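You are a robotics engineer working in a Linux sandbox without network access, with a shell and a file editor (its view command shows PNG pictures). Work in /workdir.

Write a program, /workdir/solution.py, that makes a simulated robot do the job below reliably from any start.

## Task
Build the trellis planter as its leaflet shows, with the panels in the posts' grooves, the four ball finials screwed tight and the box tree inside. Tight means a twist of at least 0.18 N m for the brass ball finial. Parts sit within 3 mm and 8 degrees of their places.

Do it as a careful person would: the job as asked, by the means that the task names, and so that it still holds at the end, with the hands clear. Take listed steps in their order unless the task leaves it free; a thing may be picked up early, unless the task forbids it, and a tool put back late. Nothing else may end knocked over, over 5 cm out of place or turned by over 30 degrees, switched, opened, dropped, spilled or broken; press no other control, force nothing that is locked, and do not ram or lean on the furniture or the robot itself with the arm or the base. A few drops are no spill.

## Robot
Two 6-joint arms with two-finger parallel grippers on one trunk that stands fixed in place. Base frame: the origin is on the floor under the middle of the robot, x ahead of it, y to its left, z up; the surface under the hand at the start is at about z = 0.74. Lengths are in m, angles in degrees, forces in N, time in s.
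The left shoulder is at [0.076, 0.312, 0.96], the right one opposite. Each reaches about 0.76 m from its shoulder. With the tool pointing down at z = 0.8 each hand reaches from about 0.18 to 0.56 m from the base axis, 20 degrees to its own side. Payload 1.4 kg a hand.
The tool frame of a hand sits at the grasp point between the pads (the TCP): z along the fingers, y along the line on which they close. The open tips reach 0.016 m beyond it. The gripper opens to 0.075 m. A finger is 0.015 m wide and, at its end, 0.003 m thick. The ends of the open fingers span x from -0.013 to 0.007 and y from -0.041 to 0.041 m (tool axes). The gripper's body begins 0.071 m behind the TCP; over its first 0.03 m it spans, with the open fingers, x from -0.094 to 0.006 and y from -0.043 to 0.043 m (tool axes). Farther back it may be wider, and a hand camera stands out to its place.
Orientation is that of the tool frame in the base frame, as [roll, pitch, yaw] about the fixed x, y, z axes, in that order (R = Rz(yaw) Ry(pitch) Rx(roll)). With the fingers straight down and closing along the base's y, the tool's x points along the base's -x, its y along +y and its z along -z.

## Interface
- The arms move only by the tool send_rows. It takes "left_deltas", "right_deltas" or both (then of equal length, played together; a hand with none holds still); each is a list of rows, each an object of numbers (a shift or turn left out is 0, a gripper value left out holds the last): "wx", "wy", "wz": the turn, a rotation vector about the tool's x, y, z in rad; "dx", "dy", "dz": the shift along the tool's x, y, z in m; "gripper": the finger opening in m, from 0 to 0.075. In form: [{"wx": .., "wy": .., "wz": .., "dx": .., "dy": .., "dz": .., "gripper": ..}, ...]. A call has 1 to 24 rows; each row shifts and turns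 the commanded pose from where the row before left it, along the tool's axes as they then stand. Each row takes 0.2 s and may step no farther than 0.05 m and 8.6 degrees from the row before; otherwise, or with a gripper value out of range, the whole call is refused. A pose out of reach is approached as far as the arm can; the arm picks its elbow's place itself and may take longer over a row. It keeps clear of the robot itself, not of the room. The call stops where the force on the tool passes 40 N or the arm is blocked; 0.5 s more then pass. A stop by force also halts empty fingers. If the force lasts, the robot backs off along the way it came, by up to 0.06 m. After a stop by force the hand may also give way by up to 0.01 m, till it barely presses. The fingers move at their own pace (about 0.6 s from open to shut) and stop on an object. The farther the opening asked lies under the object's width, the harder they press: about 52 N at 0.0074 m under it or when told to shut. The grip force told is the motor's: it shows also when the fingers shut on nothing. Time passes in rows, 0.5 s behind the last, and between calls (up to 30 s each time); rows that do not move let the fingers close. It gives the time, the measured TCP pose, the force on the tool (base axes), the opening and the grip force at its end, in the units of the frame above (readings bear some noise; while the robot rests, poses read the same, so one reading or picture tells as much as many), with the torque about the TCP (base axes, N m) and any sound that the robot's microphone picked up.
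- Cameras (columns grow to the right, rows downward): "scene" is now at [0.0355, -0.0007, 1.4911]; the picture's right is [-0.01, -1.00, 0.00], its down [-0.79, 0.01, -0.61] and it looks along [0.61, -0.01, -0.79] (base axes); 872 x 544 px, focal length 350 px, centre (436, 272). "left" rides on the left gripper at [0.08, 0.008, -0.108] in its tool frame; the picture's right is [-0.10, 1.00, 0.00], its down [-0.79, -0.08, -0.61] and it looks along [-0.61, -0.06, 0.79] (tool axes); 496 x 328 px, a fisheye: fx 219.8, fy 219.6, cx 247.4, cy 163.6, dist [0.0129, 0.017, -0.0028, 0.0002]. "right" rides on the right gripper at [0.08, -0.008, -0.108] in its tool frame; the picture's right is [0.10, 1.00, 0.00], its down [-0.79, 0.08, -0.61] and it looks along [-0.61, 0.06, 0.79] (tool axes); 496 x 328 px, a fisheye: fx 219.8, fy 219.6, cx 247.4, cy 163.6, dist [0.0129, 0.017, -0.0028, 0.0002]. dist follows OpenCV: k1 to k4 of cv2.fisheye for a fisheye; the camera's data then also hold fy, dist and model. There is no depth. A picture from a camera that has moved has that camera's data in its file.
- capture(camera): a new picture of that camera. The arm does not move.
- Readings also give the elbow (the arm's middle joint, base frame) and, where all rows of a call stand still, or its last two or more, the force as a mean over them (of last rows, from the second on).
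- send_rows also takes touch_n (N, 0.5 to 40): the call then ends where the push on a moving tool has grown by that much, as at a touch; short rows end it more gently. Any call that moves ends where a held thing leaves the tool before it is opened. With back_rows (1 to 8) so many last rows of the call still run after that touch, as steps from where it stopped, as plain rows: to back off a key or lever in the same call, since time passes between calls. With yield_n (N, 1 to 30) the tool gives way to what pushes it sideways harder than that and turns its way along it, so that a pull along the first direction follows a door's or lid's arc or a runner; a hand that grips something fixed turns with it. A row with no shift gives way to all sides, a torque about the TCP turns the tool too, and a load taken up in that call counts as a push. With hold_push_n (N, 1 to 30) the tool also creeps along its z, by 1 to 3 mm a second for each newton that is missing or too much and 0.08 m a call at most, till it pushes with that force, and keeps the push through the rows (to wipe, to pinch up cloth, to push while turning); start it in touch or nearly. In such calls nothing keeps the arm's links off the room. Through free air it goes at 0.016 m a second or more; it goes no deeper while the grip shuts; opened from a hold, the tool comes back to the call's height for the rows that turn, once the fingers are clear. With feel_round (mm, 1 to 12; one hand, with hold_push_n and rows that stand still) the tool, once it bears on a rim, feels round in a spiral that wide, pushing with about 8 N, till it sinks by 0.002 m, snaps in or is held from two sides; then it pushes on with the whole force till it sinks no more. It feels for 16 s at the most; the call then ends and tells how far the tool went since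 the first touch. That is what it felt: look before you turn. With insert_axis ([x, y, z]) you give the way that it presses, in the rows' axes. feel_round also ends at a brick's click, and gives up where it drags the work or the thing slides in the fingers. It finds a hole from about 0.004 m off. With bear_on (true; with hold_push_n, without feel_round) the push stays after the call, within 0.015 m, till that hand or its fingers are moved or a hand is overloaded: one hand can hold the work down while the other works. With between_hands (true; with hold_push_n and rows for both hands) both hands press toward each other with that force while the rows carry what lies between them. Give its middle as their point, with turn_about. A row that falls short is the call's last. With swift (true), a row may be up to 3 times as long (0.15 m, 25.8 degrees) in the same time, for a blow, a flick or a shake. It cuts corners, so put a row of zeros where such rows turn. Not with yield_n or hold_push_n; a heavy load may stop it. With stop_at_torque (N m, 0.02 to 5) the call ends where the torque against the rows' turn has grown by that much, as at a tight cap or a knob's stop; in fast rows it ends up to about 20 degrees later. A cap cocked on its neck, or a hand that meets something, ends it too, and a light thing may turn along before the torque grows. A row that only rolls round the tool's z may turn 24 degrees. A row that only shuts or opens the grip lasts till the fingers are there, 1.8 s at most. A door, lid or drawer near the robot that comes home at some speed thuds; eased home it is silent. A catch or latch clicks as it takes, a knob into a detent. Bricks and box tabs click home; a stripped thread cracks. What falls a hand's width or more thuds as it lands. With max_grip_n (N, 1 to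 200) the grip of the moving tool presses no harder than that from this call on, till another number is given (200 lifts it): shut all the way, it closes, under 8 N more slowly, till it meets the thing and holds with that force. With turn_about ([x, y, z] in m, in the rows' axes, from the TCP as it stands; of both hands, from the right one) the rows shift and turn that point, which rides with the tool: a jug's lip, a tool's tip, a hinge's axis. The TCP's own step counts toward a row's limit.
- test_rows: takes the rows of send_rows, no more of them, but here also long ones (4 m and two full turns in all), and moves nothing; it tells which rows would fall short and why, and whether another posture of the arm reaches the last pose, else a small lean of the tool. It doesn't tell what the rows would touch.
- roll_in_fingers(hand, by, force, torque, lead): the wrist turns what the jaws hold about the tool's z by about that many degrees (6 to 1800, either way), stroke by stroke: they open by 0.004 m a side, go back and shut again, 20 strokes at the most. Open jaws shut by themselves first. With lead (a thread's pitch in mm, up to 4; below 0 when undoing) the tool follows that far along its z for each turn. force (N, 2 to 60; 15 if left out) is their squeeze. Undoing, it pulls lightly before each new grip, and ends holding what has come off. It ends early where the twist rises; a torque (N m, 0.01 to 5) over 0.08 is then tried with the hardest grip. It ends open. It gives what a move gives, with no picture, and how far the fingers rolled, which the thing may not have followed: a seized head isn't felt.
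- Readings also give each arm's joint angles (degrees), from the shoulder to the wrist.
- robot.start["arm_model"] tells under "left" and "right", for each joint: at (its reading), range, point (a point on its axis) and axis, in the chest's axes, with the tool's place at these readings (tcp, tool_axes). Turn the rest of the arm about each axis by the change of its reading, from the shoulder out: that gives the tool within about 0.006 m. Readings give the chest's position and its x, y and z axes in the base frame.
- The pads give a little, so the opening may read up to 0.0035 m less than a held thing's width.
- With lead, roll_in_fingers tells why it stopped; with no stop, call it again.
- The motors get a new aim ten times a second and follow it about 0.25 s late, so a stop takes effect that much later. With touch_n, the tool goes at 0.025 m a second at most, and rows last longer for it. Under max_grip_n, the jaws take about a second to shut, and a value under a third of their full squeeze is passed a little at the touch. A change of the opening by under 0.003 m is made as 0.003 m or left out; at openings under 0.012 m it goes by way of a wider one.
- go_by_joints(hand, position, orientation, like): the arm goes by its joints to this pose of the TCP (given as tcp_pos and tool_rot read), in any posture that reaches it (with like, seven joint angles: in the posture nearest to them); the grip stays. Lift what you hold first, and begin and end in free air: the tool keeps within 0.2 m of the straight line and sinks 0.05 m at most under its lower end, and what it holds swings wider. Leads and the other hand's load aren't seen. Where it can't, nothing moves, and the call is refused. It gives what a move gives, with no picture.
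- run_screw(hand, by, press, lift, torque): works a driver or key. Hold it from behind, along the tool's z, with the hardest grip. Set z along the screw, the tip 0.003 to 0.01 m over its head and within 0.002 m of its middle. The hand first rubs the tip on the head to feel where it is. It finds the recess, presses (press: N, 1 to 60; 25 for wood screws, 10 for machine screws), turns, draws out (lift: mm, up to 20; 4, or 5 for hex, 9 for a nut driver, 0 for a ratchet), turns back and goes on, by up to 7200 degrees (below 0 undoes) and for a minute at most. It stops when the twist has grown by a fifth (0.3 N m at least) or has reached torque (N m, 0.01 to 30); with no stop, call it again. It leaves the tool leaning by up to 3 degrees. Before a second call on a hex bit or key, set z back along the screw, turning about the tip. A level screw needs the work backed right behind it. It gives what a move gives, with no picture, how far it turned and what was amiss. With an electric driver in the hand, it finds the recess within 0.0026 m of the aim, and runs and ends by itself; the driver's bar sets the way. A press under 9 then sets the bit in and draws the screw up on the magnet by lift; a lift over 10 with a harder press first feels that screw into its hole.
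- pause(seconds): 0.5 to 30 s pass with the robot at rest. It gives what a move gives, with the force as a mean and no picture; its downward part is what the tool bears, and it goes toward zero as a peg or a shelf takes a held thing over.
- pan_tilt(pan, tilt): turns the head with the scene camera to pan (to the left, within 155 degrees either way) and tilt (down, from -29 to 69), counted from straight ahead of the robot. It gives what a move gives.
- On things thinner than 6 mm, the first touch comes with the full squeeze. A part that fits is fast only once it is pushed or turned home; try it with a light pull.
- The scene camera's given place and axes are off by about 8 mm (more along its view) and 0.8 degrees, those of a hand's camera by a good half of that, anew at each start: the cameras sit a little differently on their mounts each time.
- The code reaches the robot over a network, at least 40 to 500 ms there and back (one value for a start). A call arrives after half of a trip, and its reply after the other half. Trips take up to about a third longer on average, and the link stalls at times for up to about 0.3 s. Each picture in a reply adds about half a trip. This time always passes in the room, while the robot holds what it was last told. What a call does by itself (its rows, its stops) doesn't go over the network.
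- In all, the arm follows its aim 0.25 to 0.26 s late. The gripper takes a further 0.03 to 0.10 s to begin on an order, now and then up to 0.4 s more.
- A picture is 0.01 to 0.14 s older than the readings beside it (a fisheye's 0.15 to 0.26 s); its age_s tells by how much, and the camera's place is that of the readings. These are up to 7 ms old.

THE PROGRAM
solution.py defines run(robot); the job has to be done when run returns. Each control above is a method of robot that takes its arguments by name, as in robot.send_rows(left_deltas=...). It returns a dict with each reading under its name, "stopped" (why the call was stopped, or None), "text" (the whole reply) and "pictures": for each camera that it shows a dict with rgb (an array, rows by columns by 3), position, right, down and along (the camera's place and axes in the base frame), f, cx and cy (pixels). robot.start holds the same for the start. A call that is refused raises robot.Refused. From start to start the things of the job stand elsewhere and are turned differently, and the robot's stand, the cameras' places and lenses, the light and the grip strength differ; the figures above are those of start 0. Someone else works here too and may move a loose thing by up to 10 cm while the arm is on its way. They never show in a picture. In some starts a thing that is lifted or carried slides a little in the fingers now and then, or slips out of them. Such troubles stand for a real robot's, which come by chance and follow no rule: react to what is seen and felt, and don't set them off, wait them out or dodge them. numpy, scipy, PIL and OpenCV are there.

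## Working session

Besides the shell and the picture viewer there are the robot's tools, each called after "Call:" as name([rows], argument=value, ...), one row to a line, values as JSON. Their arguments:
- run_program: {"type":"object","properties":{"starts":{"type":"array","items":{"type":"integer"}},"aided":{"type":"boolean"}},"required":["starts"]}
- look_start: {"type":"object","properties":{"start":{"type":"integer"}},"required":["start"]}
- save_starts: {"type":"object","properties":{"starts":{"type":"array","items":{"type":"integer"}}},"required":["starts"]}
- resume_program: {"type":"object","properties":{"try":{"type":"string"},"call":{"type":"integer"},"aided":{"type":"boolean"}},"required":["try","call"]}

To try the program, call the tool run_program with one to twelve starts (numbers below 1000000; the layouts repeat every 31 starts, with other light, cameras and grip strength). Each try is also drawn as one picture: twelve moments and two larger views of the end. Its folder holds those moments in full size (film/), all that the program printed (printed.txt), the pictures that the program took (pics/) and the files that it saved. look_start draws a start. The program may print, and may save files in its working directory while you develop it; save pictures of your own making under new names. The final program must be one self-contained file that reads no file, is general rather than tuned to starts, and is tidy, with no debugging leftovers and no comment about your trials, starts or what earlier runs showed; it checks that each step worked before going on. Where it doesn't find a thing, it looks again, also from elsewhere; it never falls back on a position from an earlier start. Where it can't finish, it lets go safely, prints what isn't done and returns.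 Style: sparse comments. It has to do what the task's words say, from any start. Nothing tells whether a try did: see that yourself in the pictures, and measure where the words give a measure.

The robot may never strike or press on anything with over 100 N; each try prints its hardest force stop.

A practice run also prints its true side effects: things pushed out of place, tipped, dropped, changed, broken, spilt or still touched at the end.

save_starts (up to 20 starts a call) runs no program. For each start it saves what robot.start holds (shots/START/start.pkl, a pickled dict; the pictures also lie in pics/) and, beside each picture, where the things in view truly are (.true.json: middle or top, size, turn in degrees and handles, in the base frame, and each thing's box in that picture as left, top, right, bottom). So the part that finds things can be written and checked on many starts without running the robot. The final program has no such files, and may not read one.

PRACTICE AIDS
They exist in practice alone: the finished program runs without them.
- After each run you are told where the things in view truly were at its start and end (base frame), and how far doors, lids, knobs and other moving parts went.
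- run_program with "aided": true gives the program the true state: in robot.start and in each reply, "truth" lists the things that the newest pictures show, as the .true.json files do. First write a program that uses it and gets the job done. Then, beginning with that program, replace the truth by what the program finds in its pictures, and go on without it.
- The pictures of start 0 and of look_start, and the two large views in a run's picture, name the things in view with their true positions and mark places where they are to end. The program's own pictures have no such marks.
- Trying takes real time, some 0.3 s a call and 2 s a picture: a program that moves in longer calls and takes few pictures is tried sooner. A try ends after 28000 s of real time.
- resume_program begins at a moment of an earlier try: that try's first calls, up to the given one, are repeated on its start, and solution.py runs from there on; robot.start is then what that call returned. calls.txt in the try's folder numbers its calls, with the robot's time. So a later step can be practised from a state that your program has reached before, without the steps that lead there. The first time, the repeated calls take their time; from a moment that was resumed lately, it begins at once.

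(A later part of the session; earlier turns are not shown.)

```bash
cd /workdir; cat src/g_search.py
```

```text
# ---------------------------------------------------------------- finding parts, also fallen ones

HEAD_POSES = ((0, 62), (12, 55), (-12, 55))
SEARCH_AREA, WITHIN_REACH, FARTHEST_MOVE = ((0.2, 0.76), (-0.58, 0.58)), ((0.2, 0.68), (-0.58, 0.58)), 0.16
ANYWHERE = doubt((100, 100, 0.3), (0.1, 0.1, 3.5))
RESTING, LEANING = doubt((4, 4, 2), (2, 2, 7)), doubt((6, 6, 8), (14, 14, 8))
UPRIGHT, AGAIN = doubt((2, 2, 0.5), (0.3, 0.3, 3)), doubt(3, 4)
CENTRES = {'post': POST_LENGTH / 2, 'panel': PANEL_HEIGHT / 2, 'rim': 5 * MM, 'finial': BALL_HEIGHT, 'tree': 60 * MM}
GRIP_HEIGHTS = {'post': (18 * MM, 43 * MM, 68 * MM), 'finial': (BALL_HEIGHT,), 'tree': (CROWN_HEIGHT,)}
LYING = {'post': shift(z=12 * MM) @ turn('y', 90) @ shift(z=-CENTRES['post']),
         'panel': shift(z=3 * MM) @ turn('x', 90) @ shift(z=-CENTRES['panel']),
         'finial': shift(z=13.5 * MM) @ turn('y', 80) @ shift(z=-CENTRES['finial']),
         'tree': shift(z=36 * MM) @ turn('y', 82) @ shift(z=-CENTRES['tree'])}
END_FOR_END = {'post': standing(0, 0, POST_LENGTH, 90) @ turn('x', 180),
               'panel': shift(z=PANEL_HEIGHT) @ turn('x', 180), 'rim': shift(z=10 * MM) @ turn('x', 180)}


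def attitudes(kind):
    """The ways in which a part can rest on a flat top."""
    upright = {'post': 90, 'panel': 180, 'rim': 90}.get(kind, 1)
    lying = {'post': 180, 'panel': 180, 'rim': 0}.get(kind, 360)
    return ([turn('z', yaw) for yaw in range(0, upright, 15)]
            + [turn('z', yaw) @ LYING[kind] for yaw in range(0, lying, 15)])


def centre_of(part, pose=None):
    return apply(part.pose if pose is None else pose, CENTRES[part.kind] * UP)


def ranked(guesses):
    return sorted(guesses, key=lambda guess: guess[0] @ (-1, 0.35, -0.04))


def in_place(offset):
    return np.hypot(*offset[:2]) < 2.7 * MM and abs(offset[2]) < 4 * MM


def fallen(part):
    return tilt_of(part.pose) > (55 if part.kind in ('panel', 'rim') else 30)


class Searcher(Cell):

    def overview(self, pan, tilt):
        self.clear_way()
        self.robot.pan_tilt(pan=pan, tilt=tilt)
        picture = self.robot.capture(camera='scene')['pictures']['scene']
        self.neck.local = camera_pose(picture)
        return Overview(picture, self.eye)

    def put(self, view, root, pose, spread):
        root.local, root.pivot = pose, np.eye(4)
        self.estimate.forget(root, spread)
        self.estimate.pin(view, root, 2.0)

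    def locate(self, view, root):
        """Searches the table for a thing by its colours, and confirms it by its edges."""
        span = {'rack': 360, 'tree': 2}.get(root.kind, 90)
        ways = [standing(0, 0, REST_TOP * (root is self.rim), yaw_of(root.pose) + yaw) for yaw in range(-span // 2, span // 2, 6)]
        group, before, grid = self.group(root), self.estimate.state(), table_grid(*SEARCH_AREA, 0.008)
        if root.sure:
            grid = grid[np.linalg.norm(grid - root.at, axis=1) < FARTHEST_MOVE]
        best, found = 0.5, None
        for score, pose in view.places(group, ways, grid, 4):
            self.put(view, root, pose, ANYWHERE)
            share = self.estimate.find(view, group, self.things, best) if score > 0.25 and best < 0.8 else 0.0
            if share > best:
                best, found = share, self.estimate.state()
            self.estimate.restore(before)
        self.estimate.restore(found or before)
        return found is not None

    def locate_balls(self, view, balls):
        """Shares the brass balls that a picture shows out among the finials. Returns those that got one."""
        others = [thing for thing in self.things if thing not in balls]
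        places = view.places(balls[:1], [np.eye(4)], table_grid(*SEARCH_AREA, 0.003), 12)
        places = [pose for score, pose in places if score > 0.35 and not any(
            thing.shape.hides(apply(inv(thing.pose), self.eye.at), apply(inv(thing.pose) @ pose, [BALL_HEIGHT * UP]))
            for thing in others)][:len(balls)]
        gaps = [[np.linalg.norm(ball.at - pose[:3, 3]) for pose in places] for ball in balls]
        pairs = [(i, j) for i, j in zip(*linear_sum_assignment(np.sqrt(gaps))) if gaps[i][j] < FARTHEST_MOVE or not balls[i].sure]
        for i, j in pairs:
            self.put(view, balls[i], places[j], doubt((100, 100, 0.2), 0))
        return [balls[i] for i, _ in pairs]

    def survey(self):
        """Finds whatever stands loose on the table, looking again from other sides if need be."""
        roots = [self.base] + [self.rack] * (len(self.group(self.rack)) > 1)
        missing = roots + [thing for thing in (self.rim, self.tree) if not thing.parent and not thing.stray]
        balls = [finial for finial in self.finials if not finial.parent]
        for pan, tilt in HEAD_POSES:
            view = self.overview(pan, tilt)
            found = [thing for thing in missing if self.locate(view, thing)]
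            missing = [thing for thing in missing if thing not in found]
            seen = self.locate_balls(view, balls) if balls else []
            balls = balls if len(seen) < len(balls) else []
            for thing in found + seen:
                thing.sure = True
            if not missing and not balls:
                break
        for thing in self.things:
            thing.sure &= bool(thing.parent) or not thing.stray
        if self.table_edge is None:
            self.table_edge = view.near_edge()
        if self.rim.sure and not self.rim.parent and not self.rest.sure:
            self.rest.local, self.rest.sure = levelled(self.rim.pose), True
        for root in roots:
            if not root.sure:
                raise Trouble(f'the {root.kind} is not to be found')

    def on_ground(self, grid):
        """Puts points down on the table, or on the flat things that cover it there."""
        grid = np.atleast_2d(grid) * [1, 1, 0] + TABLE * UP
        for thing, top in ((self.rack, RACK_TOP), (self.rest, REST_TOP), (self.rack, SLAB_TOP), (self.base, SLAB_TOP)):
            points = apply(inv(thing.pose), grid) * [1, 1, 0] + (top - 3 * MM) * UP
            grid[thing.shape.hides(100 * UP, points), 2] = TABLE + top
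        return grid

    def others(self, part):
        return [thing for thing in self.things if thing.sure and thing is not part]

    def peer(self, part, spot, swing):
        """Takes a close picture of a spot, with the hand turned aside by about `swing`."""
        height, options = part.shape.skin[:, 2].max() + 0.035, []
        for arm, aside, lift, lean in itertools.product(self.arms.values(), (0, -45, 45), (0, 0.05, 0.1, 0.15), (0, 20, 35)):
            pose = self.sighting(arm, spot, aside, lean, height + lift)
            cost = 150 * lift + abs(aside - swing) / 3 + abs(lean - (35 if part.kind == 'finial' else 15)) / 4
            options.append((cost + self.strain(arm, [pose], FULL_OPENING, [part]), (arm, pose)))
        arm, pose = self.cheapest(options)
        self.clear_way(arm)
        self.fly(arm, pose, FULL_OPENING)
        arm.line(pose)
        view = self.picture(arm, Overview)
        for root in (self.base, self.rack):
            if self.in_view(view, root):
                self.estimate.loosen(root, ON_TABLE[0][0])
                self.estimate.find(view, self.group(root), self.screens(), 0.5)
        return view.without(self.others(part))

    def lay(self, part, pose, spread):
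        part.local, part.pivot = pose, inv(pose) @ shift(*centre_of(part, pose))
        self.estimate.forget(part, spread)

    def suppose(self, view, part, pose, spread, tally=0.0):
        """Fits a part to the picture, changing nothing. Returns (edges confirmed, expected, colour cover) and the pose."""
        before = self.estimate.state()
        self.lay(part, pose, spread)
        self.estimate.find(view, [part], self.screens(), 0.0)
        edges = Edges(view, part, self.screens()).measure(1.4)
        result = np.add(tally, (edges.hits(), edges.extent() + 2, view.cover(part))), part.pose
        self.estimate.restore(before)
        return result

    def possible(self, part, pose):
        """Whether a part could be there: on something, and not inside it."""
        skin = apply(pose, part.shape.skin)
        gaps = [thing.shape.distance(apply(inv(thing.pose), skin)) for thing in self.others(part)]
        return -6 * MM < min(skin[:, 2].min() - TABLE, *gaps) < 9 * MM

    def guess(self, view, part, spot):
        """The likeliest poses of a part near a spot, from one close picture."""
        def fitted(poses, spread):
            guesses = (self.suppose(view, part, pose, spread) for pose in poses)
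            return ranked(guess for guess in guesses if self.possible(part, guess[1]))

        grid = self.on_ground(table_grid(*(spot[:2, None] + [-0.08, 0.08]), 0.004))
        places = [view.places([part], [attitude], grid[grid[:, 2] == z], 1)[0]
                  for attitude in attitudes(part.kind) for z in np.unique(grid[:, 2])]
        places = sorted(places, key=lambda place: -place[0])[:26]
        poses = [pose for score, pose in places if score > max(0.3, 0.6 * places[0][0])]
        guesses = fitted(poses, RESTING)
        guesses += fitted([pose for _, pose in guesses[:3]] + poses[:3], LEANING)
        if guesses and part.kind == 'finial':
            ball = centre_of(part, ranked(guesses)[0][1])
            guesses += fitted([shift(*ball - centre_of(part, way)) @ way for way in attitudes(part.kind)], doubt(2, 8))
        guesses += [self.suppose(view, part, home.pose, UPRIGHT) for home in part.homes
                    if np.linalg.norm((home.at - spot)[:2]) < 0.1]
        kept = []
        for tally, pose in ranked(guesses):
            new = all(np.linalg.norm(apply(pose - other, [[0, 0, 0], [0, 0, 0.03]])) > 0.009 for _, other in kept)
            if new and len(kept) < (8 if tilt_of(pose) < 7 else 6):
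                kept.append((tally, pose))
        return kept

    def inspect(self, part, spot):
        """Looks at a spot from three sides. Returns whether the part is there."""
        view = self.peer(part, spot, 0)
        guesses = self.guess(view, part, spot)
        if not guesses or np.divide(*guesses[0][0][:2]) < 0.4:
            return False
        if part.kind == 'post':
            guesses = [self.suppose(view, part, guesses[0][1] @ turn('z', 90 * k), UPRIGHT) for k in range(4)]
        for swing in (45, -45):
            view = self.peer(part, self.on_ground(centre_of(part, guesses[0][1]))[0], swing)
            guesses = ranked(self.suppose(view, part, pose, AGAIN, tally) for tally, pose in guesses)
        tally, pose = guesses[0]
        if np.divide(*tally[:2]) < 0.42:
            return False
        self.lay(part, pose, doubt(3, 3))
        self.estimate.find(view, [part], self.screens(), 0.0)
        self.interpret(part)
        return True

    def interpret(self, part):
        """Decides whether a part that was found again sits in one of its homes, stands or lies."""
        pose, part.sure = part.pose, True
        if part.kind in END_FOR_END and pose[2, 2] < -0.1:
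            pose = pose @ END_FOR_END[part.kind]
        self.lay(part, pose, doubt(2, 2))
        if tilt_of(pose) > 7:
            return
        for home in part.homes:
            if home.parent and in_place(centre_of(part) - centre_of(part, home.pose)):
                part.parent, part.local, part.pivot = home.parent, home.local, np.eye(4)
                self.estimate.forget(part, SEATED)
                return
        foot = self.on_ground(centre_of(part))[0]
        if abs(foot[2] - pose[2, 3]) < 6 * MM:
            self.lay(part, standing(*foot, yaw_of(pose)), UPRIGHT)

    def seek(self, part):
        """Finds a part that is not where it should be: where its colour shows, else where it was, else anywhere."""
        view = self.overview(*HEAD_POSES[self.failures % len(HEAD_POSES)]).without(self.others(part))
        places = view.places([part], attitudes(part.kind), self.on_ground(table_grid(*WITHIN_REACH, 0.006)), 6)
        places.sort(key=lambda place: min(np.linalg.norm(place[1][:3, 3] - part.at), 0.5) - place[0])
        spots = [centre_of(part, pose) for score, pose in places if score > 0.45][:3] + [part.at]
        for home in part.homes:
            spots.insert(0 if np.linalg.norm(home.at - part.at) < 0.02 else len(spots), home.at)
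        spots += sorted(table_grid((0.28, 0.65), (-0.42, 0.43), 0.14), key=lambda spot: np.linalg.norm(spot - part.at))[:6]
        for spot in self.on_ground(spots):
            with suppress(OutOfReach):
                if self.inspect(part, spot):
                    return
        raise Trouble(f'the {part.kind} is not to be found')

    # -------- standing parts up

    def free_spots(self, arm, part):
        grid = table_grid((0.3, 0.56), (-0.44, 0.45), 0.04)
        grid = grid[np.linalg.norm((grid - shoulder(arm.side))[:, :2], axis=1) < 0.5]
        points = np.vstack([thing.skin for thing in self.things if thing is not part])
        room = np.linalg.norm(grid[:, None, :2] - points[:, :2], axis=2).min(1) - np.abs(part.shape.skin[:, :2]).max()
        return distinct(grid[np.argsort(-room)][:max((room > 0.05).sum(), 4)], 1.0, 0.07, 10)

    def landings(self, arm, part, hold, spots):
        """Costs and poses for setting a part down: upright, or else lying handier for the next try."""
        ways = [np.eye(4)] + [END_FOR_END['post']] * (part.kind == 'post')
        ways += [LYING[part.kind] @ turn('z', 90 * k) for k in range(4) if part.kind in GRIP_HEIGHTS]
        ways = [way for way in ways if (way @ hold)[2, 2] < -0.5 and abs((way @ hold)[2, 1]) < 0.3]
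        for way, spot, yaw in itertools.product(ways, spots, range(0, 360, 20)):
            pose = standing(*spot, yaw) @ way
            if arm.margin(pose @ hold) > 4:
                cost = self.strain(arm, [pose @ hold], OPENINGS[part.kind], [part]) + self.strain(arm, [raised(pose @ hold, 0.06)])
                if abs(way[2, 2]) < 0.5 and cost < UNFIT:
                    again = shift(*apply(pose, GRIP_HEIGHTS[part.kind][-1] * UP)) @ pointing(yaw + 180, 42)
                    cost += 100 + max(20 - arm.margin(again), 0)
                yield cost, pose

    def set_down(self, arm):
        """Puts the held part on a free spot of the table, if need be just as it hangs."""
        part, spots = arm.held, self.free_spots(arm, arm.held)
        options = list(self.landings(arm, part, arm.hold, spots))
        for spot in spots:
            tool = shift(*spot) @ pointing(bearing(arm.side, spot), 15)
            tool = raised(tool, TABLE - self.lowest(arm, tool))
            options.append((500 + self.strain(arm, [tool], OPENINGS[part.kind]), tool @ inv(arm.hold)))
        pose = self.cheapest(options)
        self.fly(arm, pose @ arm.hold)
        for height in (0.04, 0.012):
            arm.line(raised(pose, height) @ arm.hold)
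            with suppress(Trouble):
                self.look(arm)
        arm.line(raised(pose, -3 * MM) @ arm.hold, free=False, speed=0.01)
        part.sure, part.stray, part.homes = False, True, []
        self.let_go(arm, None, pose, doubt(3, 3))
        arm.rise(0.05)

    def stand_up(self, part):
        """Takes a lying part at such a slant that the wrist can turn it upright."""
        if part.kind not in GRIP_HEIGHTS:
            raise Trouble(f'the {part.kind} lies flat, too wide for the fingers')
        spots, options = {arm: self.free_spots(arm, part) for arm in self.arms.values()}, []
        level = max((turn('z', 90 * k) @ turn('y', -tilt_of(part.pose)) for k in range(4)), key=lambda T: (part.pose @ T)[2, 2])
        skews = (0,) if part.kind == 'post' else (0, -20, 20, -45, 45, -65, 65)
        for arm, height, half, skew, lean in itertools.product(
                self.arms.values(), GRIP_HEIGHTS[part.kind], (0, 180), skews, (-35, -28, 0, 20, 35, 42, 50)):
            hold = shift(z=height) @ level @ pointing(half + skew, lean) @ shift(3 * MM, 0, -6 * MM)
            cost = self.strain(arm, [raised(part.pose @ hold, h) for h in (0, 0.03, 0.06)], OPENINGS[part.kind], [part])
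            options.append((cost + abs(skew) / 2, arm, hold))
        options = [(cost + min((toll for toll, _ in self.landings(arm, part, hold, spots[arm])), default=UNFIT), (arm, hold))
                   for cost, arm, hold in options if cost < UNFIT]
        arm, hold = self.cheapest(options)
        self.take(arm, part, hold, partial(self.set_down, arm))
```

```bash
cd /workdir; cat src/h_build.py
```

```text
# ---------------------------------------------------------------- the job

BUILD_SPOT, BUILD_SPREAD = np.array([0.32, 0.025]), np.array([0.005, 0.012])
ROD_GRIP, ABOVE_RODS, ABOVE_STUDS = 75 * MM, 78 * MM, STUD_TOP + 13 * MM
HAULED = (doubt((2, 1, 2), (1.5, 2.5, 4)), 0.0), (doubt((4, 2, 4), (3, 5, 8)), 0.08)
CLEARANCES = {'post': 2.0 * MM, 'panel': 1.2 * MM, 'rim': 1.3 * MM, 'finial': 1.2 * MM}
STUD_LEAD, TREE_LIFT = 5.5 * MM, RIM_TOP - SLAB_TOP + 0.045
SCREW_TORQUE, LEAST_TURNS = 0.26, 4.5
PATIENCE = 24


def corner(index, height):
    """A pose on one of the base's rods; a post there has its grooves facing its neighbours."""
    return turn('z', 90 * index) @ shift(-ROD_OFFSET, -ROD_OFFSET, height)


def side_of(index):
    return turn('z', 90 * index) @ shift(0, -ROD_OFFSET, SLAB_TOP)


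class Fitting:
    """A held part's way into its seat on the base, and the search for the hole."""

    def __init__(self, arm, base, seat):
        self.arm, self.part, self.base, self.seat, self.watchers = arm, arm.held, base, seat, [arm]
        self.part.homes[1:] = [Frame(base, seat)]
        self.aside = np.zeros(3)
        self.spots = table_grid((-6 * MM, 6.1 * MM), (-6 * MM, 6.1 * MM), MM / 2) * [1, 1, 0]
        ahead = unit(self.goal(0)[:3, 0] * [1, 1, 0])
        self.odds = (1 + (self.spots @ ahead / (3 * MM)) ** 2 + (self.spots @ np.cross(UP, ahead) / (2 * MM)) ** 2) ** -2

    @property
    def offset(self):
        return self.part.at - (self.base.pose @ self.seat)[:3, 3]

    @property
    def height(self):
        return self.offset[2]

    def goal(self, height):
        """The tool's pose that holds the part this far above its seat."""
        return shift(*self.aside + height * UP) @ self.base.pose @ self.seat @ self.arm.hold

    def missed(self):
        """Notes that the hole is not where the part stands, and aims at the likeliest place left."""
        gaps = np.linalg.norm((self.spots - self.offset)[:, :2], axis=1)
        self.odds *= 1 - 0.8 * np.exp(-(gaps / CLEARANCES[self.part.kind]) ** 2)
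        self.aside = self.spots[self.odds.argmax()]

    def lower(self, height):
        """Goes down for as long as the part follows. Returns whether it came that low."""
        while self.height > height + 2 * MM:
            before = self.height
            self.arm.line(self.goal(max(before - 25 * MM, height)), free=False, speed=0.01)
            if self.height > before - MM:
                break
        return self.height < height + 8 * MM


class Builder(Searcher):

    def __init__(self, robot):
        super().__init__(robot)
        self.turns, self.tight, self.site, self.shaken = {}, [], None, False

    def loose(self, kind):
        return [thing for thing in self.things if thing.kind == kind and thing.parent is not self.base]

    def prepare(self):
        for arm in self.arms.values():
            self.park(arm)
            self.calibrate(arm)
        self.survey()

    # -------- the base

    def plan_slide(self):
        """A way for the base across the table to where both hands reach all over it."""
        step, grid = 0.01, table_grid((0.22, 0.72), (-0.25, 0.25), 0.01)
        others = np.vstack([thing.skin for thing in self.things if thing not in self.group(self.base)])
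        others = np.unique(others[:, :2].round(2), axis=0)
        room = np.abs(grid[:, None, :2] - others).max(2).min(1) - 86 * MM
        room = np.minimum(room, grid[:, 0] - 70 * MM - self.table_edge)
        toll = 1 + np.maximum(25 - room / MM, 0) ** 2 / 60
        lengths = np.linalg.norm(grid[:, None] - grid, axis=2) / step
        graph = np.where(lengths < 2.3, lengths * (toll + toll[:, None]) / 2, 0)
        start = np.linalg.norm(grid - self.base.at, axis=1).argmin()
        cost, previous = dijkstra(graph, indices=start, return_predecessors=True)
        route = [(cost + toll + (((grid[:, :2] - BUILD_SPOT) / BUILD_SPREAD) ** 2).sum(1)).argmin()]
        while route[0] != start:
            route.insert(0, previous[route[0]])
        return grid[route]

    def askew(self):
        return wrap(yaw_of(self.base.pose), 90)

    def off_site(self, slack=1.0):
        return np.linalg.norm(self.site - self.base.at) > 0.015 * slack or abs(self.askew()) > 10 * slack

    def plan_pull(self, route):
        spots = list(route[::-2][::-1][1:]) + [route[-1]] * 2
        turns = np.minimum(6.0 * np.arange(1, len(spots) + 1), abs(self.askew())) * np.sign(self.askew())
        legs = [standing(*spot, yaw_of(self.base.pose) - by) for spot, by in zip(spots, turns)]
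        way, group, options = unit(spots[:3][-1] - self.base.at), self.group(self.base), []
        for arm, rod, quarter, lean in itertools.product(self.arms.values(), range(4), range(4), (20, 30, 40)):
            hold = corner(rod, ROD_GRIP) @ pointing(90 * quarter, lean)
            start = self.base.pose @ hold
            cost = self.strain(arm, [raised(start, ABOVE_RODS)])
            cost += self.strain(arm, [start], 0.03) if cost < UNFIT else 0
            count = 0
            while cost < UNFIT and count < len(legs) and self.strain(arm, [legs[count] @ hold], 0.03, group) < 22:
                count += 1
            if count >= 2:
                lever = (start[:3, 3] - self.base.at) / ROD_OFFSET
                drift = np.sign(np.cross(lever, way)[2])
                cost += 3 * drift * self.askew() - 8 * lever @ way - 4 * min(count, 6) + lean / 10
                options.append((cost, (arm, hold, legs[:count], drift)))
        return self.cheapest(options)

    def pull(self, arm, hold, legs, drift):
        """Pulls the base by one rod and turns it square, till another rod should take over."""
        self.reach_for(arm, self.base, hold, 0.04, ABOVE_RODS * UP)
        arm.grip(0)
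        if arm.gap < 5 * MM:
            raise Trouble('the fingers missed the rod')
        self.attach(arm, self.base, inv(hold))
        lead = np.zeros(6)
        try:
            for leg in legs:
                lead = arm.haul(leg @ hold, lead)
                self.track(self.picture(arm), arm.palm, self.group(self.base), HAULED)
                if drift * self.askew() > 7 or apart(leg, self.base.pose)[0] > 0.05:
                    break
        finally:
            self.let_go(arm, None, levelled(self.base.pose), doubt((5, 5, 0.3), (0.1, 0.1, 3)), 0.04)
            arm.rise(ABOVE_RODS)
        self.look(arm, self.base)

    def slide_base(self):
        for _ in range(10):
            route = self.plan_slide()
            self.site = route[-1]
            if not self.off_site():
                return
            self.pull(*self.plan_pull(route))
        raise Trouble('the base does not come within reach')

    # -------- fitting a held part

    def watch(self, fit):
        """Brings the free hand to where its camera sees the face of a panel above its grooves."""
        arm, place = self.other(fit.arm), self.base.pose @ fit.seat
        busy = KDTree(np.vstack([self.hand_points(fit.arm, fit.goal(height)) for height in (0, 0.07, 0.14)]))
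        spot, options = apply(place, POST_LENGTH * UP), []
        for way in itertools.product(range(-45, 46, 15), (35, 45, 55), (0.12, 0.15), (-0.7, -0.35, 0, 0.35, 0.7)):
            pose = self.sighting(arm, spot, *way)
            sight = spot - apply(pose, arm.camera.local[:3, 3])
            gap = busy.query(self.hand_points(arm, pose)[::3])[0].min() / MM
            cost = 100 * np.linalg.norm(sight) - 30 * abs(unit(sight) @ place[:3, 1]) + max(75 - gap, 0) ** 2 / 30
            options.append((cost + self.strain(arm, [pose], FULL_OPENING) if gap > 45 else UNFIT, pose))
        pose = self.cheapest(options)
        if fit.part.at[1] * SIGN[fit.arm.side] < 0.2:
            self.park(fit.arm)
        self.fly(arm, pose, FULL_OPENING)
        arm.line(pose)
        fit.watchers.append(arm)

    def check(self, fit):
        for arm in fit.watchers:
            self.look(arm, self.base, fit.arm)

    def approach(self, arm, seat, height):
        fit = Fitting(arm, self.base, seat)
        if fit.part.kind == 'panel':
            self.watch(fit)
        self.fly(arm, fit.goal(height))
        arm.line(fit.goal(height))
        self.check(fit)
        return fit

    def leave(self, fit, lift=0.045, spread=SEATED):
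        """Lets go, draws the hand back and checks that the part sits where it should."""
        part = fit.part
        try:
            self.let_go(fit.arm, self.base, fit.seat, spread)
            fit.arm.rise(lift)
            seen = max(agreement([Edges(self.look(arm, self.base), part, self.screens()).measure(1.4)]) for arm in fit.watchers)
            if seen < 0.44 or not in_place(part.local[:3, 3] - fit.seat[:3, 3]):
                raise Trouble(f'the {part.kind} does not sit in its place')
        except Trouble:
            self.mistrust(part)
            raise

    def slide_in(self, arm, seat, entry, release=MM):
        """Lowers a part over rods or into grooves, which it first meets `entry` above its seat."""
        hover = max(entry + 20 * MM, ABOVE_STUDS - seat[2, 3])
        fit = self.approach(arm, seat, hover)
        for _ in range(10):
            arm.line(fit.goal(hover), fit.goal(entry + 11 * MM), free=False)
            self.check(fit)
            if fit.height < entry + 18 * MM:
                arm.line(fit.goal(entry + 4 * MM), fit.goal(entry - 9 * MM), free=False)
                self.check(fit)
            if fit.height < entry - 4 * MM and tilt_of(fit.part.pose) < 4 and fit.lower(release):
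                return self.leave(fit)
            fit.missed()
            arm.rise(hover - fit.height, free=False)
            self.check(fit)
        raise Trouble(f'the {fit.part.kind} does not go in')

    def thread_on(self, arm, seat):
        """Dabs a finial on its stud, here and there, till it sinks to the start of the thread."""
        fit = self.approach(arm, seat, STUD_LEAD + 20 * MM)
        for attempt in range(40):
            arm.line(fit.goal(STUD_LEAD + (6 if attempt % 4 else 11) * MM), free=False)
            if attempt % 4 == 0:
                self.look(arm, self.base)
            arm.line(fit.goal(STUD_LEAD + 3 * MM), fit.goal(-4 * MM), free=False)
            if fit.height < STUD_LEAD - MM:
                self.look(arm, self.base)
                if fit.height < STUD_LEAD - 3 * MM:
                    return self.leave(fit, 0.03)
            fit.missed()
        raise Trouble('the finial does not go on')

    def centre_in(self, arm, seat):
        """Lowers the tree through the rim, and sets it down again till it stands in the middle."""
        fit = self.approach(arm, seat, TREE_LIFT - 0.01)
        for height in (110 * MM, 75 * MM, 35 * MM):
            arm.line(fit.goal(height))
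            self.look(arm, self.base)
        for tolerance in np.linspace(1.3, 2.5, 12) * MM:
            for height in (9 * MM, -3 * MM):
                arm.line(fit.goal(height), free=False)
                self.look(arm, self.base)
            aside = fit.offset * [1, 1, 0]
            if fit.height < 3.5 * MM and np.linalg.norm(aside) < tolerance:
                return self.leave(fit, 0.02, doubt((2, 2, 2), (0.2, 0.2, 2)))
            fit.aside = np.clip(fit.aside - 0.4 * aside, -6 * MM, 6 * MM)
        raise Trouble('the tree does not come to the middle')

    # -------- choosing a part, a hand and a hold

    def plan(self, kind, seats, ways):
        """The nearest standing part, and the best of its ways that leaves a fitting seat for each of the rest."""
        taken = [thing.local[:2, 3] for thing in self.group(self.base) if thing.kind == kind]
        seats = [seat for seat in seats if all(np.linalg.norm(seat[:2, 3] - spot) > 0.02 for spot in taken)]
        parts = sorted((part for part in self.loose(kind) if not fallen(part)), key=lambda part: part.at[0])
        table = np.full((len(parts), len(seats)), UNFIT)
        options = [list(ways(part, seats, parts[:k + 1])) for k, part in enumerate(parts)]
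        for row, choices in zip(table, options):
            for cost, index, _ in choices:
                row[index] = min(row[index], cost)
        best, self.focus = linear_sum_assignment(table)[1][0], parts[0]
        return parts[0], self.cheapest((cost, choice) for cost, index, choice in options[0] if index == best)

    def post_ways(self, post, seats, gone):
        for arm, quarter, lean in itertools.product(self.arms.values(), range(4), (10, 15, 20, 25, 30, 35)):
            hold = shift(z=POST_LENGTH - 7 * MM) @ pointing(90 * quarter, lean) @ shift(x=3 * MM)
            cost = self.strain(arm, [raised(post.pose @ hold, h) for h in (0, 0.05)], OPENINGS['post'], gone) + lean / 5
            for index, seat in enumerate(seats) if cost < UNFIT else ():
                place = self.base.pose @ seat @ hold
                total = cost + self.strain(arm, [raised(place, STUD_TOP - SLAB_TOP + 0.02)])
                for release in (0.002, 0.008, 0.014, 0.022) if total < UNFIT else ():
                    yield (total + self.strain(arm, [raised(place, release)], 0.04) + release * 700,
                           index, (arm, hold, seat, release))

    def panel_ways(self, panel, seats, gone):
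        for arm, half, lean, slant in itertools.product(self.arms.values(), range(2), (0, 10, 20), range(0, 25, 4)):
            depth = (19 if slant <= 4 else 12) * MM
            hold = shift(z=PANEL_HEIGHT - depth) @ pointing(180 * half, lean) @ shift(3 * MM, 0, -16 * MM)
            hinge = shift(z=PANEL_HEIGHT - depth / 2)
            outward = np.sign((panel.at - shoulder(arm.side)) @ panel.pose[:3, 1])
            grasp = hinge @ turn('x', outward * slant) @ inv(hinge) @ hold
            cost = self.strain(arm, [raised(panel.pose @ grasp, h) for h in (0, 0.03)], OPENINGS['panel'], gone)
            for (index, seat), flip in itertools.product(enumerate(seats), (0, 180)) if cost < UNFIT else ():
                place = self.base.pose @ seat @ turn('z', flip) @ hold
                total = cost + 2 * slant + lean / 5 + self.strain(arm, [raised(place, ABOVE_STUDS - SLAB_TOP)])
                if total < UNFIT:
                    yield (total + self.strain(arm, [place], 0.024),
                           index, (arm, hold, grasp if slant else None, seat @ turn('z', flip)))

    def rim_ways(self, rim, seats, gone):
        for arm, bar, half, lean in itertools.product(self.arms.values(), range(4), range(2), (0, 10, 20, 30)):
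            hold = turn('z', 90 * bar) @ shift(0, -57.5 * MM, MM) @ pointing(180 * half, lean) @ shift(z=-16 * MM)
            cost = self.strain(arm, [raised(rim.pose @ hold, h) for h in (0, 0.05)], OPENINGS['rim'], [rim, self.rest])
            for quarter in range(4) if cost < UNFIT else ():
                seat = seats[0] @ turn('z', 90 * quarter)
                place = self.base.pose @ seat @ hold
                total = cost + lean / 5 + apart(place, rim.pose @ hold)[1] / 30
                yield total + self.strain(arm, [place, raised(place, 0.05)]), 0, (arm, hold, seat)

    def round_ways(self, holds, lift, part, seats, gone):
        """Ways to take a round part and set it down with the hand pointing about away from its shoulder."""
        for arm, (toll, hold), swing in itertools.product(self.arms.values(), holds, (0, -25, 25, -50, 50, -80, 80)):
            hold = turn('z', bearing(arm.side, part.at) + swing - yaw_of(part.pose)) @ hold
            cost = self.strain(arm, [raised(part.pose @ hold, h) for h in (0, 0.03, 0.06)], OPENINGS[part.kind], gone)
            for (index, seat), aside in itertools.product(enumerate(seats), (0, -30, 30)) if cost < UNFIT else ():
                spot = self.base.pose @ seat
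                seat = seat @ turn('z', bearing(arm.side, spot[:3, 3]) + aside - heading(spot @ hold))
                place = self.base.pose @ seat @ hold
                total = cost + toll + (abs(swing) + abs(aside)) / 10 + self.strain(arm, [raised(place, lift)])
                yield total + self.strain(arm, [place], OPENINGS[part.kind], gone), index, (arm, hold, seat)

    # -------- the leaflet's steps

    def fetch_post(self):
        post, (arm, hold, seat, release) = self.plan('post', [corner(i, SLAB_TOP) for i in range(4)], self.post_ways)
        self.take(arm, post, hold, partial(self.slide_in, arm, seat, STUD_TOP - SLAB_TOP, release))

    def fetch_panel(self):
        panel, (arm, hold, grasp, seat) = self.plan('panel', [side_of(i) for i in range(4)], self.panel_ways)
        self.take(arm, panel, hold, partial(self.slide_in, arm, seat, POST_LENGTH), grasp)

    def fetch_rim(self):
        rim, (arm, hold, seat) = self.plan('rim', [shift(z=POST_TOP)], self.rim_ways)
        self.take(arm, rim, hold, partial(self.slide_in, arm, seat, STUD_TOP - POST_TOP))

    def fetch_finial(self):
        holds = [(lean / 5, shift(z=BALL_HEIGHT) @ pointing(0, lean) @ shift(3 * MM, 0, -6 * MM)) for lean in (0, 15, 30, 40)]
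        seats = [corner(i, STUD_TOP - STUD_LEAD) for i in range(4)]
        finial, (arm, hold, seat) = self.plan('finial', seats, partial(self.round_ways, holds, 0.03))
        self.turns[finial] = 0.0
        self.take(arm, finial, hold, partial(self.thread_on, arm, seat))

    def fetch_tree(self):
        holds = [(abs(lean - 40) / 5, shift(z=CROWN_HEIGHT) @ pointing(0, lean) @ shift(x=6 * MM)) for lean in range(20, 70, 10)]
        tree, (arm, hold, seat) = self.plan('tree', [shift(z=SLAB_TOP)], partial(self.round_ways, holds, TREE_LIFT))
        self.take(arm, tree, hold, partial(self.centre_in, arm, seat))

    def tighten(self):
        """Turns a finial down till it meets the torque twice running and goes no farther."""
        finial = min((finial for finial in self.finials if finial not in self.tight), key=lambda finial: finial.at[1])
        self.focus, options = finial, []
        for arm, lean in itertools.product(self.arms.values(), (0, 3, 6)):
            yaw = bearing(arm.side, finial.at) - yaw_of(finial.pose)
            hold = shift(z=BALL_HEIGHT) @ pointing(yaw, lean) @ shift(z=-5 * MM)
            cost = self.strain(arm, [finial.pose @ turn('z', by) @ hold for by in (-20, 0, 20)]) + lean
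            options.append((cost + 100 * np.linalg.norm(shoulder(arm.side) - finial.at), (arm, hold)))
        (arm, hold), met, stalls = self.cheapest(options), False, 0
        for _ in range(30):
            height = max(STUD_TOP - STUD_LEAD - self.turns[finial] * THREAD_PITCH, RIM_TOP)
            finial.local = levelled(finial.local, height)
            finial.homes = [Frame(self.base, finial.local)]
            self.estimate.forget(finial, doubt((0.3, 0.3, 0.5), 0))
            if apart(arm.pose, finial.pose @ hold)[0] > 0.06:
                self.clear_way(arm)
                self.fly(arm, finial.pose @ hold, OPENINGS['finial'])
            arm.line(raised(finial.pose @ hold, 0.015), opening=OPENINGS['finial'])
            self.look(arm, self.base)
            arm.settle(finial.pose @ hold)
            rolled, tight = arm.roll(1260, SCREW_TORQUE)
            self.turns[finial] += rolled / 360
            arm.grip(OPENINGS['finial'])
            stalls = stalls + 1 if rolled < 60 else 0
            if met and tight and stalls and self.turns[finial] > LEAST_TURNS:
                self.tight.append(finial)
                return arm.rise(0.03)
            if stalls > 3:
                break
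            met = tight
        raise Trouble('the finial does not come tight')

    # -------- keeping on

    def mistrust(self, part):
        """Has a part looked for again."""
        part.homes = part.homes or [Frame(part.parent, part.local)]
        part.parent, part.local, part.sure, part.stray = None, part.pose, False, True

    def free_hands(self):
        """Notes what has been dropped, opens empty fingers and lifts the hands off the work."""
        for arm in self.arms.values():
            part = arm.held
            if arm.has_dropped:
                self.detach(arm, None, levelled(part.pose), np.zeros(6))
                self.mistrust(part)
            arm.tries += 1
            arm.grip(0 if arm.held else np.clip(arm.gap + 0.012, 0.03, FULL_OPENING))
            if self.lowest(arm, arm.pose) < TABLE + 0.2:
                arm.rise(0.035, free=False)

    def regroup(self):
        self.free_hands()
        part, self.focus = self.focus, None
        if part and self.failures >= 2 and all(arm.held is not part for arm in self.arms.values()):
            self.mistrust(part)
        self.survey()
        self.shaken = False

    def next_step(self):
        """What to do now, or None once the planter is finished."""
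        if self.shaken:
            return self.regroup
        if not self.base.sure:
            return self.prepare
        for arm in self.arms.values():
            if arm.held:
                return arm.errand if arm.tries < 3 or arm.held.kind == 'panel' else partial(self.set_down, arm)
        bare = len(self.group(self.base)) == 1
        if self.site is None or self.off_site(1 + self.failures / 3 if bare else 3) and (bare or self.failures % 2 == 0):
            return self.slide_base
        for kind, fetch in (('post', self.fetch_post), ('panel', self.fetch_panel), ('rim', self.fetch_rim),
                            ('finial', self.fetch_finial), ('tree', self.fetch_tree)):
            parts = self.loose(kind)
            unsure, lying = [part for part in parts if not part.sure], [part for part in parts if fallen(part)]
            if kind == 'tree' and len(self.tight) < len(self.finials):
                return self.tighten
            if unsure:
                return partial(self.seek, unsure[0])
            if lying and (self.failures % 2 or len(lying) == len(parts)):
                return partial(self.stand_up, lying[0])
            if parts:
                return fetch
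        if not all(map(at_side, self.arms.values())):
            return self.clear_way

    def build(self):
        """Works till the planter is finished, or till too many steps in a row have brought it no further."""
        best, idle, reason = 0, 0, None
        while step := self.next_step():
            if idle > PATIENCE:
                return self.give_up(reason)
            try:
                step()
            except (Trouble, self.robot.Refused, np.linalg.LinAlgError) as trouble:
                self.shaken, self.failures, reason = True, self.failures + 1, trouble
            done, idle = len(self.group(self.base)) + len(self.tight), idle + 1
            if done > best and not self.shaken:
                best, idle, self.failures, self.focus, self.balked = done, 0, 0, None, []

    def give_up(self, reason):
        steps = [self.free_hands] + [partial(self.set_down, arm) for arm in self.arms.values() if arm.held] + [self.clear_way]
        for step in steps:
            with suppress(Trouble, self.robot.Refused, np.linalg.LinAlgError):
                step()
        left = [f'{len(self.loose(kind))} x {kind} to fit' for kind in MASSES if self.loose(kind)]
        left += [f'{len(self.finials) - len(self.tight)} x finial to tighten'] * (len(self.tight) < len(self.finials))
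        print(f'Stopped because {reason}. Not done:', ', '.join(left) or 'parking the arms')


def run(robot):
    Builder(robot).build()
```

```bash
cd /workdir; cat src/f_cell.py src/e_survey.py
```

```text
# ---------------------------------------------------------------- the work cell

PARKED = {side: shift(0.25, 0.46 * sign, 0.98) @ pointing(25 * sign) for side, sign in SIGN.items()}
ON_TABLE = (doubt((1, 1, 0), (0, 0, 0.6)), 0.0), (doubt((7, 7, 0), (0, 0, 4)), 0.1)
IN_HAND = ((doubt((0.4, 0, 0.4), (0, 0.4, 0)), 0.0), (doubt((0.6, 0, 0.6), (0, 4, 0)), 0.03),
           (doubt((5, 0.5, 5), (1, 8, 1)), 0.17))
TWISTED_IN_HAND = ((doubt((6, 0.5, 6), (3, 22, 3)), 0.2),)
GRIPPED = doubt((1.2, 0.5, 1.2), (0.7, 1.3, 0.7))
SEATED = doubt((0.4, 0.4, 2), (0.2, 0.2, 2))
UNFIT, UNSEEN = 1000.0, shift(x=2.0)
MASSES = {'post': 0.025, 'panel': 0.02, 'rim': 0.08, 'finial': 0.07, 'tree': 0.21}
OPENINGS = {'post': 42 * MM, 'panel': 30 * MM, 'rim': 45 * MM, 'finial': 45 * MM, 'tree': FULL_OPENING}


def raised(pose, height):
    return shift(z=height) @ pose


def levelled(pose, z=TABLE):
    return standing(*pose[:2, 3], z, yaw_of(pose))


def bearing(side, point):
    offset = point - shoulder(side)
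    return np.degrees(np.arctan2(offset[1], offset[0]))


def at_side(arm):
    return apart(arm.pose, PARKED[arm.side])[0] < 0.05


class Thing(Frame):
    """`sure`: its pose is known. `stray`: it may have fallen. `homes`: where it came from and was to go."""

    def __init__(self, kind, parent, local):
        super().__init__(parent, local, SHAPES[kind])
        self.kind, self.sure, self.stray, self.homes = kind, parent is not None, False, []

    @property
    def skin(self):
        return apply(self.pose, self.shape.skin)


class Cell:
    """The robot and what it knows of the things on the table."""

    def __init__(self, robot):
        self.robot, self.estimate, self.things = robot, Estimate(), []
        self.arms = {side: Arm(robot, side, self.estimate) for side in SIGN}
        self.neck = Frame(None, np.eye(4))
        self.eye = self.estimate.forget(Frame(self.neck, np.eye(4)), doubt((8, 8, 11), 0.9))
        self.base, self.rack, self.rest, self.rim, self.tree = map(self.add, ('base', 'rack', 'rest', 'rim', 'tree'))
        for k, x in enumerate(RACK_ROW):
            self.add('post', self.rack, standing(x, 0, RACK_TOP, 90 * k - 90), doubt((0.5, 0.5, 0.2), (0.2, 0.2, 1)))
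            self.add('panel', self.rack, standing(x, 130 * MM, 9.7 * MM, -90), doubt((0.5, 0.5, 0.3), (1, 0.2, 0.5)))
        self.finials = [self.add('finial') for _ in range(4)]
        self.table_edge, self.focus, self.failures, self.balked, self.latest = None, None, 0, [], self.arms['left']

    def add(self, kind, parent=None, local=UNSEEN, spread=np.zeros(6)):
        self.things.append(self.estimate.forget(Thing(kind, parent, local), spread))
        return self.things[-1]

    def group(self, root):
        return [root] + [thing for thing in self.things if thing.parent is root]

    def screens(self):
        hands = [piece for arm in self.arms.values() for piece in arm.bulk]
        return [thing for thing in self.things if thing.sure] + hands

    def cheapest(self, options):
        """The best of (cost, choice) pairs. After a failure, chance has a say, so that it tries another way."""
        options = [option for option in options if option[0] < UNFIT]
        if not options:
            raise OutOfReach('neither hand can get at it')
        chance = self.estimate.random.normal(0, 3.0 * min(self.failures, 4), len(options))
        return options[np.argmin([cost for cost, _ in options] + chance)][1]

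    # -------- looking

    def picture(self, arm, kind=View):
        return kind(self.robot.capture(camera=arm.side)['pictures'][arm.side], arm.camera)

    def calibrate(self, arm):
        """Finds where the hand's camera really sits, from its own fingers."""
        for opening in (FULL_OPENING, 30 * MM, 50 * MM):
            arm.grip(opening)
            self.estimate.find(self.picture(arm), arm.outlines, (), 0.5)

    def track(self, view, frame, bodies, cases, enough=0.93):
        """Finds bodies that ride on a frame. Each case is a spread of its moves and a toll for assuming it."""
        before, found, best = self.estimate.state(), None, 0.3 if self.failures else 0.42
        for spread, toll in cases:
            if best + toll < enough:
                self.estimate.restore(before)
                self.estimate.loosen(frame, spread)
                share = self.estimate.find(view, bodies, self.screens(), best + toll)
                if share >= best + toll:
                    found, best = self.estimate.state(), share - toll
        self.estimate.restore(found or before)
        if not found:
            raise Trouble(f'the {bodies[0].kind} is not where it was')

    def in_view(self, view, root):
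        return sum(Edges(view, body, self.screens()).extent() for body in self.group(root)) > 2 * LEAST_EDGE

    def look(self, arm, root=None, holder=None):
        """Checks on a thing that stands on the table, and on what this hand or the other one holds."""
        view, holder = self.picture(arm), holder or arm
        if root and self.in_view(view, root):
            self.track(view, root, self.group(root), ON_TABLE, 0.68)
        if arm.held and arm.held.kind == 'panel':
            # Seen edge on, a panel does not show how it has slid in the fingers.
            self.estimate.loosen(arm.palm, doubt((0, 0.2, 0), (0.2, 0, 0.2)))
            self.estimate.find(view, [arm.held], self.screens(), 0.5)
        elif holder.held:
            twisted = self.failures or holder is not arm
            self.track(view, holder.palm, [holder.held], IN_HAND + (TWISTED_IN_HAND if twisted else ()))
        return view

    # -------- moving

    def room(self, arm, pose, opening, ignore=()):
        """How far the hand, at this pose, stays from the things and the table."""
        points = np.vstack([thing.skin for thing in self.things if thing not in ignore and thing is not arm.held])
        places = [pose @ shift(y=opening / 2), pose @ shift(y=-opening / 2), pose, pose @ arm.housing.local, arm.wrist(pose)]
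        shapes = [piece.shape for piece in (*arm.bulk, arm.housing)] + [WRIST]
        least = 1.0
        for shape, place, reach, sink in zip(shapes, places, (0.14, 0.14, 0.22, 0.07, 0.15), (10 * MM, 10 * MM, 0, 0, 0)):
            near = points[np.linalg.norm(points - place[:3, 3], axis=1) < reach]
            if len(near):
                least = min(least, shape.distance(apply(inv(place), near)))
            least = min(least, apply(place, shape.skin)[:, 2].min() - TABLE + sink)
        return least

    def strain(self, arm, poses, opening=None, ignore=()):
        """A cost for tool poses that are near the limits of reach, close to other things or were blocked before."""
        margin = min(arm.margin(pose) for pose in poses)
        if margin < 2:
            return UNFIT
        cost = max(16 - margin, 0) ** 2 / 8
        cost += 30 * sum(np.all(np.less(apart(poses[0], pose), (0.02, 18))) for pose in self.balked)
        if opening is not None:
            room = min(self.room(arm, pose, opening, ignore) for pose in poses) / MM
            cost += UNFIT if room < 1 else max(14 - room, 0) ** 2 / 6
        return cost

    def hand_points(self, arm, pose):
        """Points on the hand, its wrist and its load at a tool pose."""
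        pieces = [piece for piece in (*arm.bulk, arm.housing, arm.held) if piece]
        points = [apply(pose @ inv(arm.pose) @ piece.pose, piece.shape.skin) for piece in pieces]
        return np.vstack([*points, apply(arm.wrist(pose), WRIST.skin)])

    def lowest(self, arm, pose):
        return self.hand_points(arm, pose)[:, 2].min()

    def sighting(self, arm, spot, aside, lean, height, squint=0.0):
        """A tool pose, `height` above a spot, from which the camera sees it clear of the fingers."""
        tool = pointing(bearing(arm.side, spot) + aside, lean)
        eye, sight = apply(tool, arm.camera.local[:3, 3]), apply(tool, [-0.27, squint, 1])
        return shift(*spot - eye + sight * (height + eye[2]) / sight[2]) @ tool

    def overhead(self, arm, pose, floor):
        """A pose near this one, well within reach, at which the hand and its load stay above `floor`."""
        inward, shifts = unit((shoulder(arm.side) - pose[:3, 3]) * [1, 1, 0]), np.arange(-16, 41) * 5 * MM
        easy = shift(*pose[:3, 3]) @ pointing(bearing(arm.side, pose[:3, 3]), 15)
        for share in (0.0, 0.2, 0.4, 0.7, 1.0):
            high = between(pose, easy, share)
            high = raised(high, max(floor - self.lowest(arm, high), 0))
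            margins = np.array([arm.margin(shift(*inward * by) @ high) for by in shifts])
            if margins.max() > 4:
                break
        cost = np.abs(shifts) / MM + 6 * np.maximum(12 - margins, 0) + 100 * np.maximum(4 - margins, 0)
        return shift(*inward * shifts[cost.argmin()]) @ high

    def draw_out(self, arm):
        """Lifts the hand and its load straight out of the planter."""
        height = TABLE + STUD_TOP + 10 * MM - self.lowest(arm, arm.pose)
        if height > 5 * MM and np.abs(apply(inv(self.base.pose), arm.pose[:3, 3])[:2]).max() < 0.08:
            arm.rise(height, free=False)

    def fly(self, arm, goal, opening=None):
        """Rises over whatever stands on the way and moves to a place above the goal."""
        self.draw_out(arm)
        way = np.linspace(arm.pose[:2, 3], goal[:2, 3], 12)
        points = np.vstack([thing.skin for thing in self.things if thing is not arm.held])
        near = np.linalg.norm(points[:, None, :2] - way, axis=2).min(1) < 0.1
        floor = points[near, 2].max(initial=TABLE + 0.135) + 0.025
        high, goal = self.overhead(arm, arm.pose, floor), self.overhead(arm, goal, floor)
        if apart(high, arm.pose)[0] > 8 * MM:
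            arm.line(high)
        middle = forward(arm.side, (arm.joints + arm.solve(goal)[0]) / 2)
        if self.lowest(arm, middle) < floor - 0.02:
            arm.swing(self.overhead(arm, middle, floor))
        arm.swing(goal, opening=opening)
        self.latest = arm

    def other(self, arm):
        return next(other for other in self.arms.values() if other is not arm)

    def park(self, arm):
        goal = PARKED[arm.side]
        if arm.held:
            yaw = 10 * SIGN[arm.side] - heading(arm.pose)
            goal = standing(0.4, 0.42 * SIGN[arm.side], 0.98, yaw) @ pose_of(arm.pose[:3, :3], 0)
        if apart(arm.pose, goal)[0] > 0.05:
            self.fly(arm, goal)

    def clear_way(self, arm=None):
        """Parks the other hand, or both. The hand that came last leaves first; if it cannot, the other one does next time."""
        if arm is None or not at_side(self.other(arm)):
            first, self.latest = self.latest, self.other(self.latest)
            self.park(first)
            self.park(self.other(first))

    # -------- handling

    def reach_for(self, arm, thing, hold, opening, away=0.03 * UP):
        """Brings the open fingers round a thing; `hold` is the tool's pose in its frame."""
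        root = thing.parent or thing
        self.clear_way(arm)
        self.fly(arm, shift(*away + 0.03 * UP) @ thing.pose @ hold, opening)
        self.look(arm, root)
        for share in (1.0, 0.6):
            arm.line(shift(*share * away) @ thing.pose @ hold)
            self.look(arm, root)
        if arm.settle(thing.pose @ hold) > 6.5 * MM:
            self.balked.append(thing.pose @ hold)
            raise Trouble(f'the fingers do not get round the {thing.kind}')

    def attach(self, arm, part, local):
        part.homes, part.pivot = [Frame(part.parent, part.local)], np.eye(4)
        part.parent, part.local, arm.held, arm.palm.local = arm.palm, local, part, np.eye(4)
        self.estimate.forget(part, np.zeros(6))
        self.estimate.forget(arm.palm, GRIPPED)

    def take(self, arm, part, hold, errand, grasp=None):
        """Picks a part up for an errand. Where it must be met at a slant, as `grasp`, it settles into `hold` once free."""
        meet, self.focus = hold if grasp is None else grasp, part
        away = -0.06 * (part.pose @ meet)[:3, 2] if part.kind == 'tree' else 0.03 * UP
        self.reach_for(arm, part, meet, OPENINGS[part.kind], away)
        x, _, z = step_between(arm.pose, part.pose @ meet)[:3]
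        arm.grip(0, 200 if grasp is None else 6)
        if not -5 * MM < arm.gap - WIDTHS[part.kind] < 9 * MM:
            raise Trouble(f'the fingers missed the {part.kind}')
        self.attach(arm, part, shift(x, 0, z) @ inv(hold))
        arm.load, arm.errand, arm.tries = MASSES[part.kind], errand, 0
        arm.line(raised(arm.pose, 0.024), speed=0.01)
        if grasp is not None:
            arm.grip(0)
        self.look(arm)

    def detach(self, arm, target, local, spread):
        part, arm.held, arm.load, arm.errand = arm.held, None, 0.0, None
        part.parent, part.local = target, local
        self.estimate.forget(part, spread)

    def let_go(self, arm, target, seat, spread=SEATED, opening=0.0):
        """Opens the fingers and draws them clear of a tree's crown."""
        kind = arm.held.kind
        self.detach(arm, target, seat, spread)
        arm.relax()
        arm.grip(np.clip(arm.gap + 0.016, opening, FULL_OPENING))
        if kind == 'tree':
            arm.line(arm.pose @ shift(z=-0.06))


# ---------------------------------------------------------------- finding things by colour

# Mean and spread of each colour against the table's wood: logs of red/green, blue/green and green.
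TINTS = {'wood': ((0.0, 0.0, 0.0), (0.09, 0.12, 0.8)),
         'slate': ((-0.26, 0.38, -0.4), (0.09, 0.12, 0.4)),
         'green': ((-0.46, -0.08, -0.3), (0.16, 0.25, 1.0)),
         'white': ((-0.13, 0.22, 0.35), (0.1, 0.13, 0.4)),
         'board': ((0.14, -0.06, -0.2), (0.06, 0.12, 0.6)),
         'brass': ((0.18, -1.0, -0.3), (0.22, 0.35, 0.9)),
         'clay': ((0.42, -0.15, -0.7), (0.16, 0.22, 0.8))}


def table_grid(xs, ys, step):
    xs, ys = np.arange(*xs, step), np.arange(*ys, step)
    return np.stack(np.meshgrid(xs, ys, [TABLE], indexing='ij'), -1).reshape(-1, 3)


class Overview(View):
    """A picture of the table, sorted into colours."""

    def __init__(self, picture, camera):
        super().__init__(picture, camera)
        image = cv2.GaussianBlur(self.rgb, (0, 0), 0.8) + 4
        table = self.pixels(table_grid((0.22, 0.7), (-0.45, 0.45), 0.01))
        shown = self.look_up(image, table[self.look_up(self.usable, table) > 0])
        brightness = shown.sum(1)
        wood = np.median(shown[brightness >= 0.5 * np.percentile(brightness, 75)], axis=0)
        red, green, blue = np.moveaxis(np.log(image / wood), 2, 0)
        colour = np.stack([red - green, blue - green, green], -1)
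        self.tints = {name: np.exp(-0.5 * (((colour - mean) / spread) ** 2).sum(2)) * self.usable
                      for name, (mean, spread) in TINTS.items()}

    def near_edge(self):
        """The x at which the table begins in front of the robot."""
        grid = table_grid((0.1, 0.4), (-0.1, 0.1), 0.002)
        wood = self.look_up(self.tints['wood'], self.pixels(grid))
        xs = np.unique(grid[:, 0])
        return xs[np.cumsum(wood.reshape(len(xs), -1).mean(1) - 0.3).argmin()]

    def silhouette(self, thing):
        mask = np.zeros_like(self.usable)
        for corners in thing.shape.hulls:
            cv2.fillConvexPoly(mask, cv2.convexHull(self.pixels(apply(thing.pose, corners)).round().astype(np.int32)), 1)
        return mask

    def without(self, things):
        """Fades the colours of things that are known to be there."""
        for thing in things:
            mask = cv2.dilate(self.silhouette(thing), np.ones((7, 7), np.uint8)) > 0
            for tint in {paint[0] for paint in thing.shape.paints}:
                self.tints[tint][mask] *= 0.25
        return self

    def cover(self, thing):
        """How many more pixels of a thing's silhouette have one of its colours than have not."""
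        mask = self.silhouette(thing) * self.usable > 0
        return np.sign(np.max([self.tints[paint[0]][mask] for paint in thing.shape.paints], axis=0) - 0.05).sum()

    def places(self, bodies, attitudes, grid, count):
        """The best (score, pose) pairs for the first body, with the others fixed to it."""
        paints = [(tint, apply(inv(bodies[0].pose) @ body.pose, spots), weight)
                  for body in bodies for tint, spots, weight in body.shape.paints]
        scores = np.zeros((len(attitudes), len(grid)))
        for score, attitude in zip(scores, attitudes):
            for tint, spots, weight in paints:
                pixels = self.pixels(grid[:, None] + apply(attitude, spots))
                score += weight * self.look_up(self.tints[tint], pixels).mean(1)
        best, found = scores.max(0) / sum(max(weight, 0) for _, _, weight in paints), []
        for _ in range(count):
            i = best.argmax()
            found.append((best[i], shift(*grid[i]) @ attitudes[scores[:, i].argmax()]))
            best[np.linalg.norm(grid - grid[i], axis=1) < 0.03] = -np.inf
        return found
```

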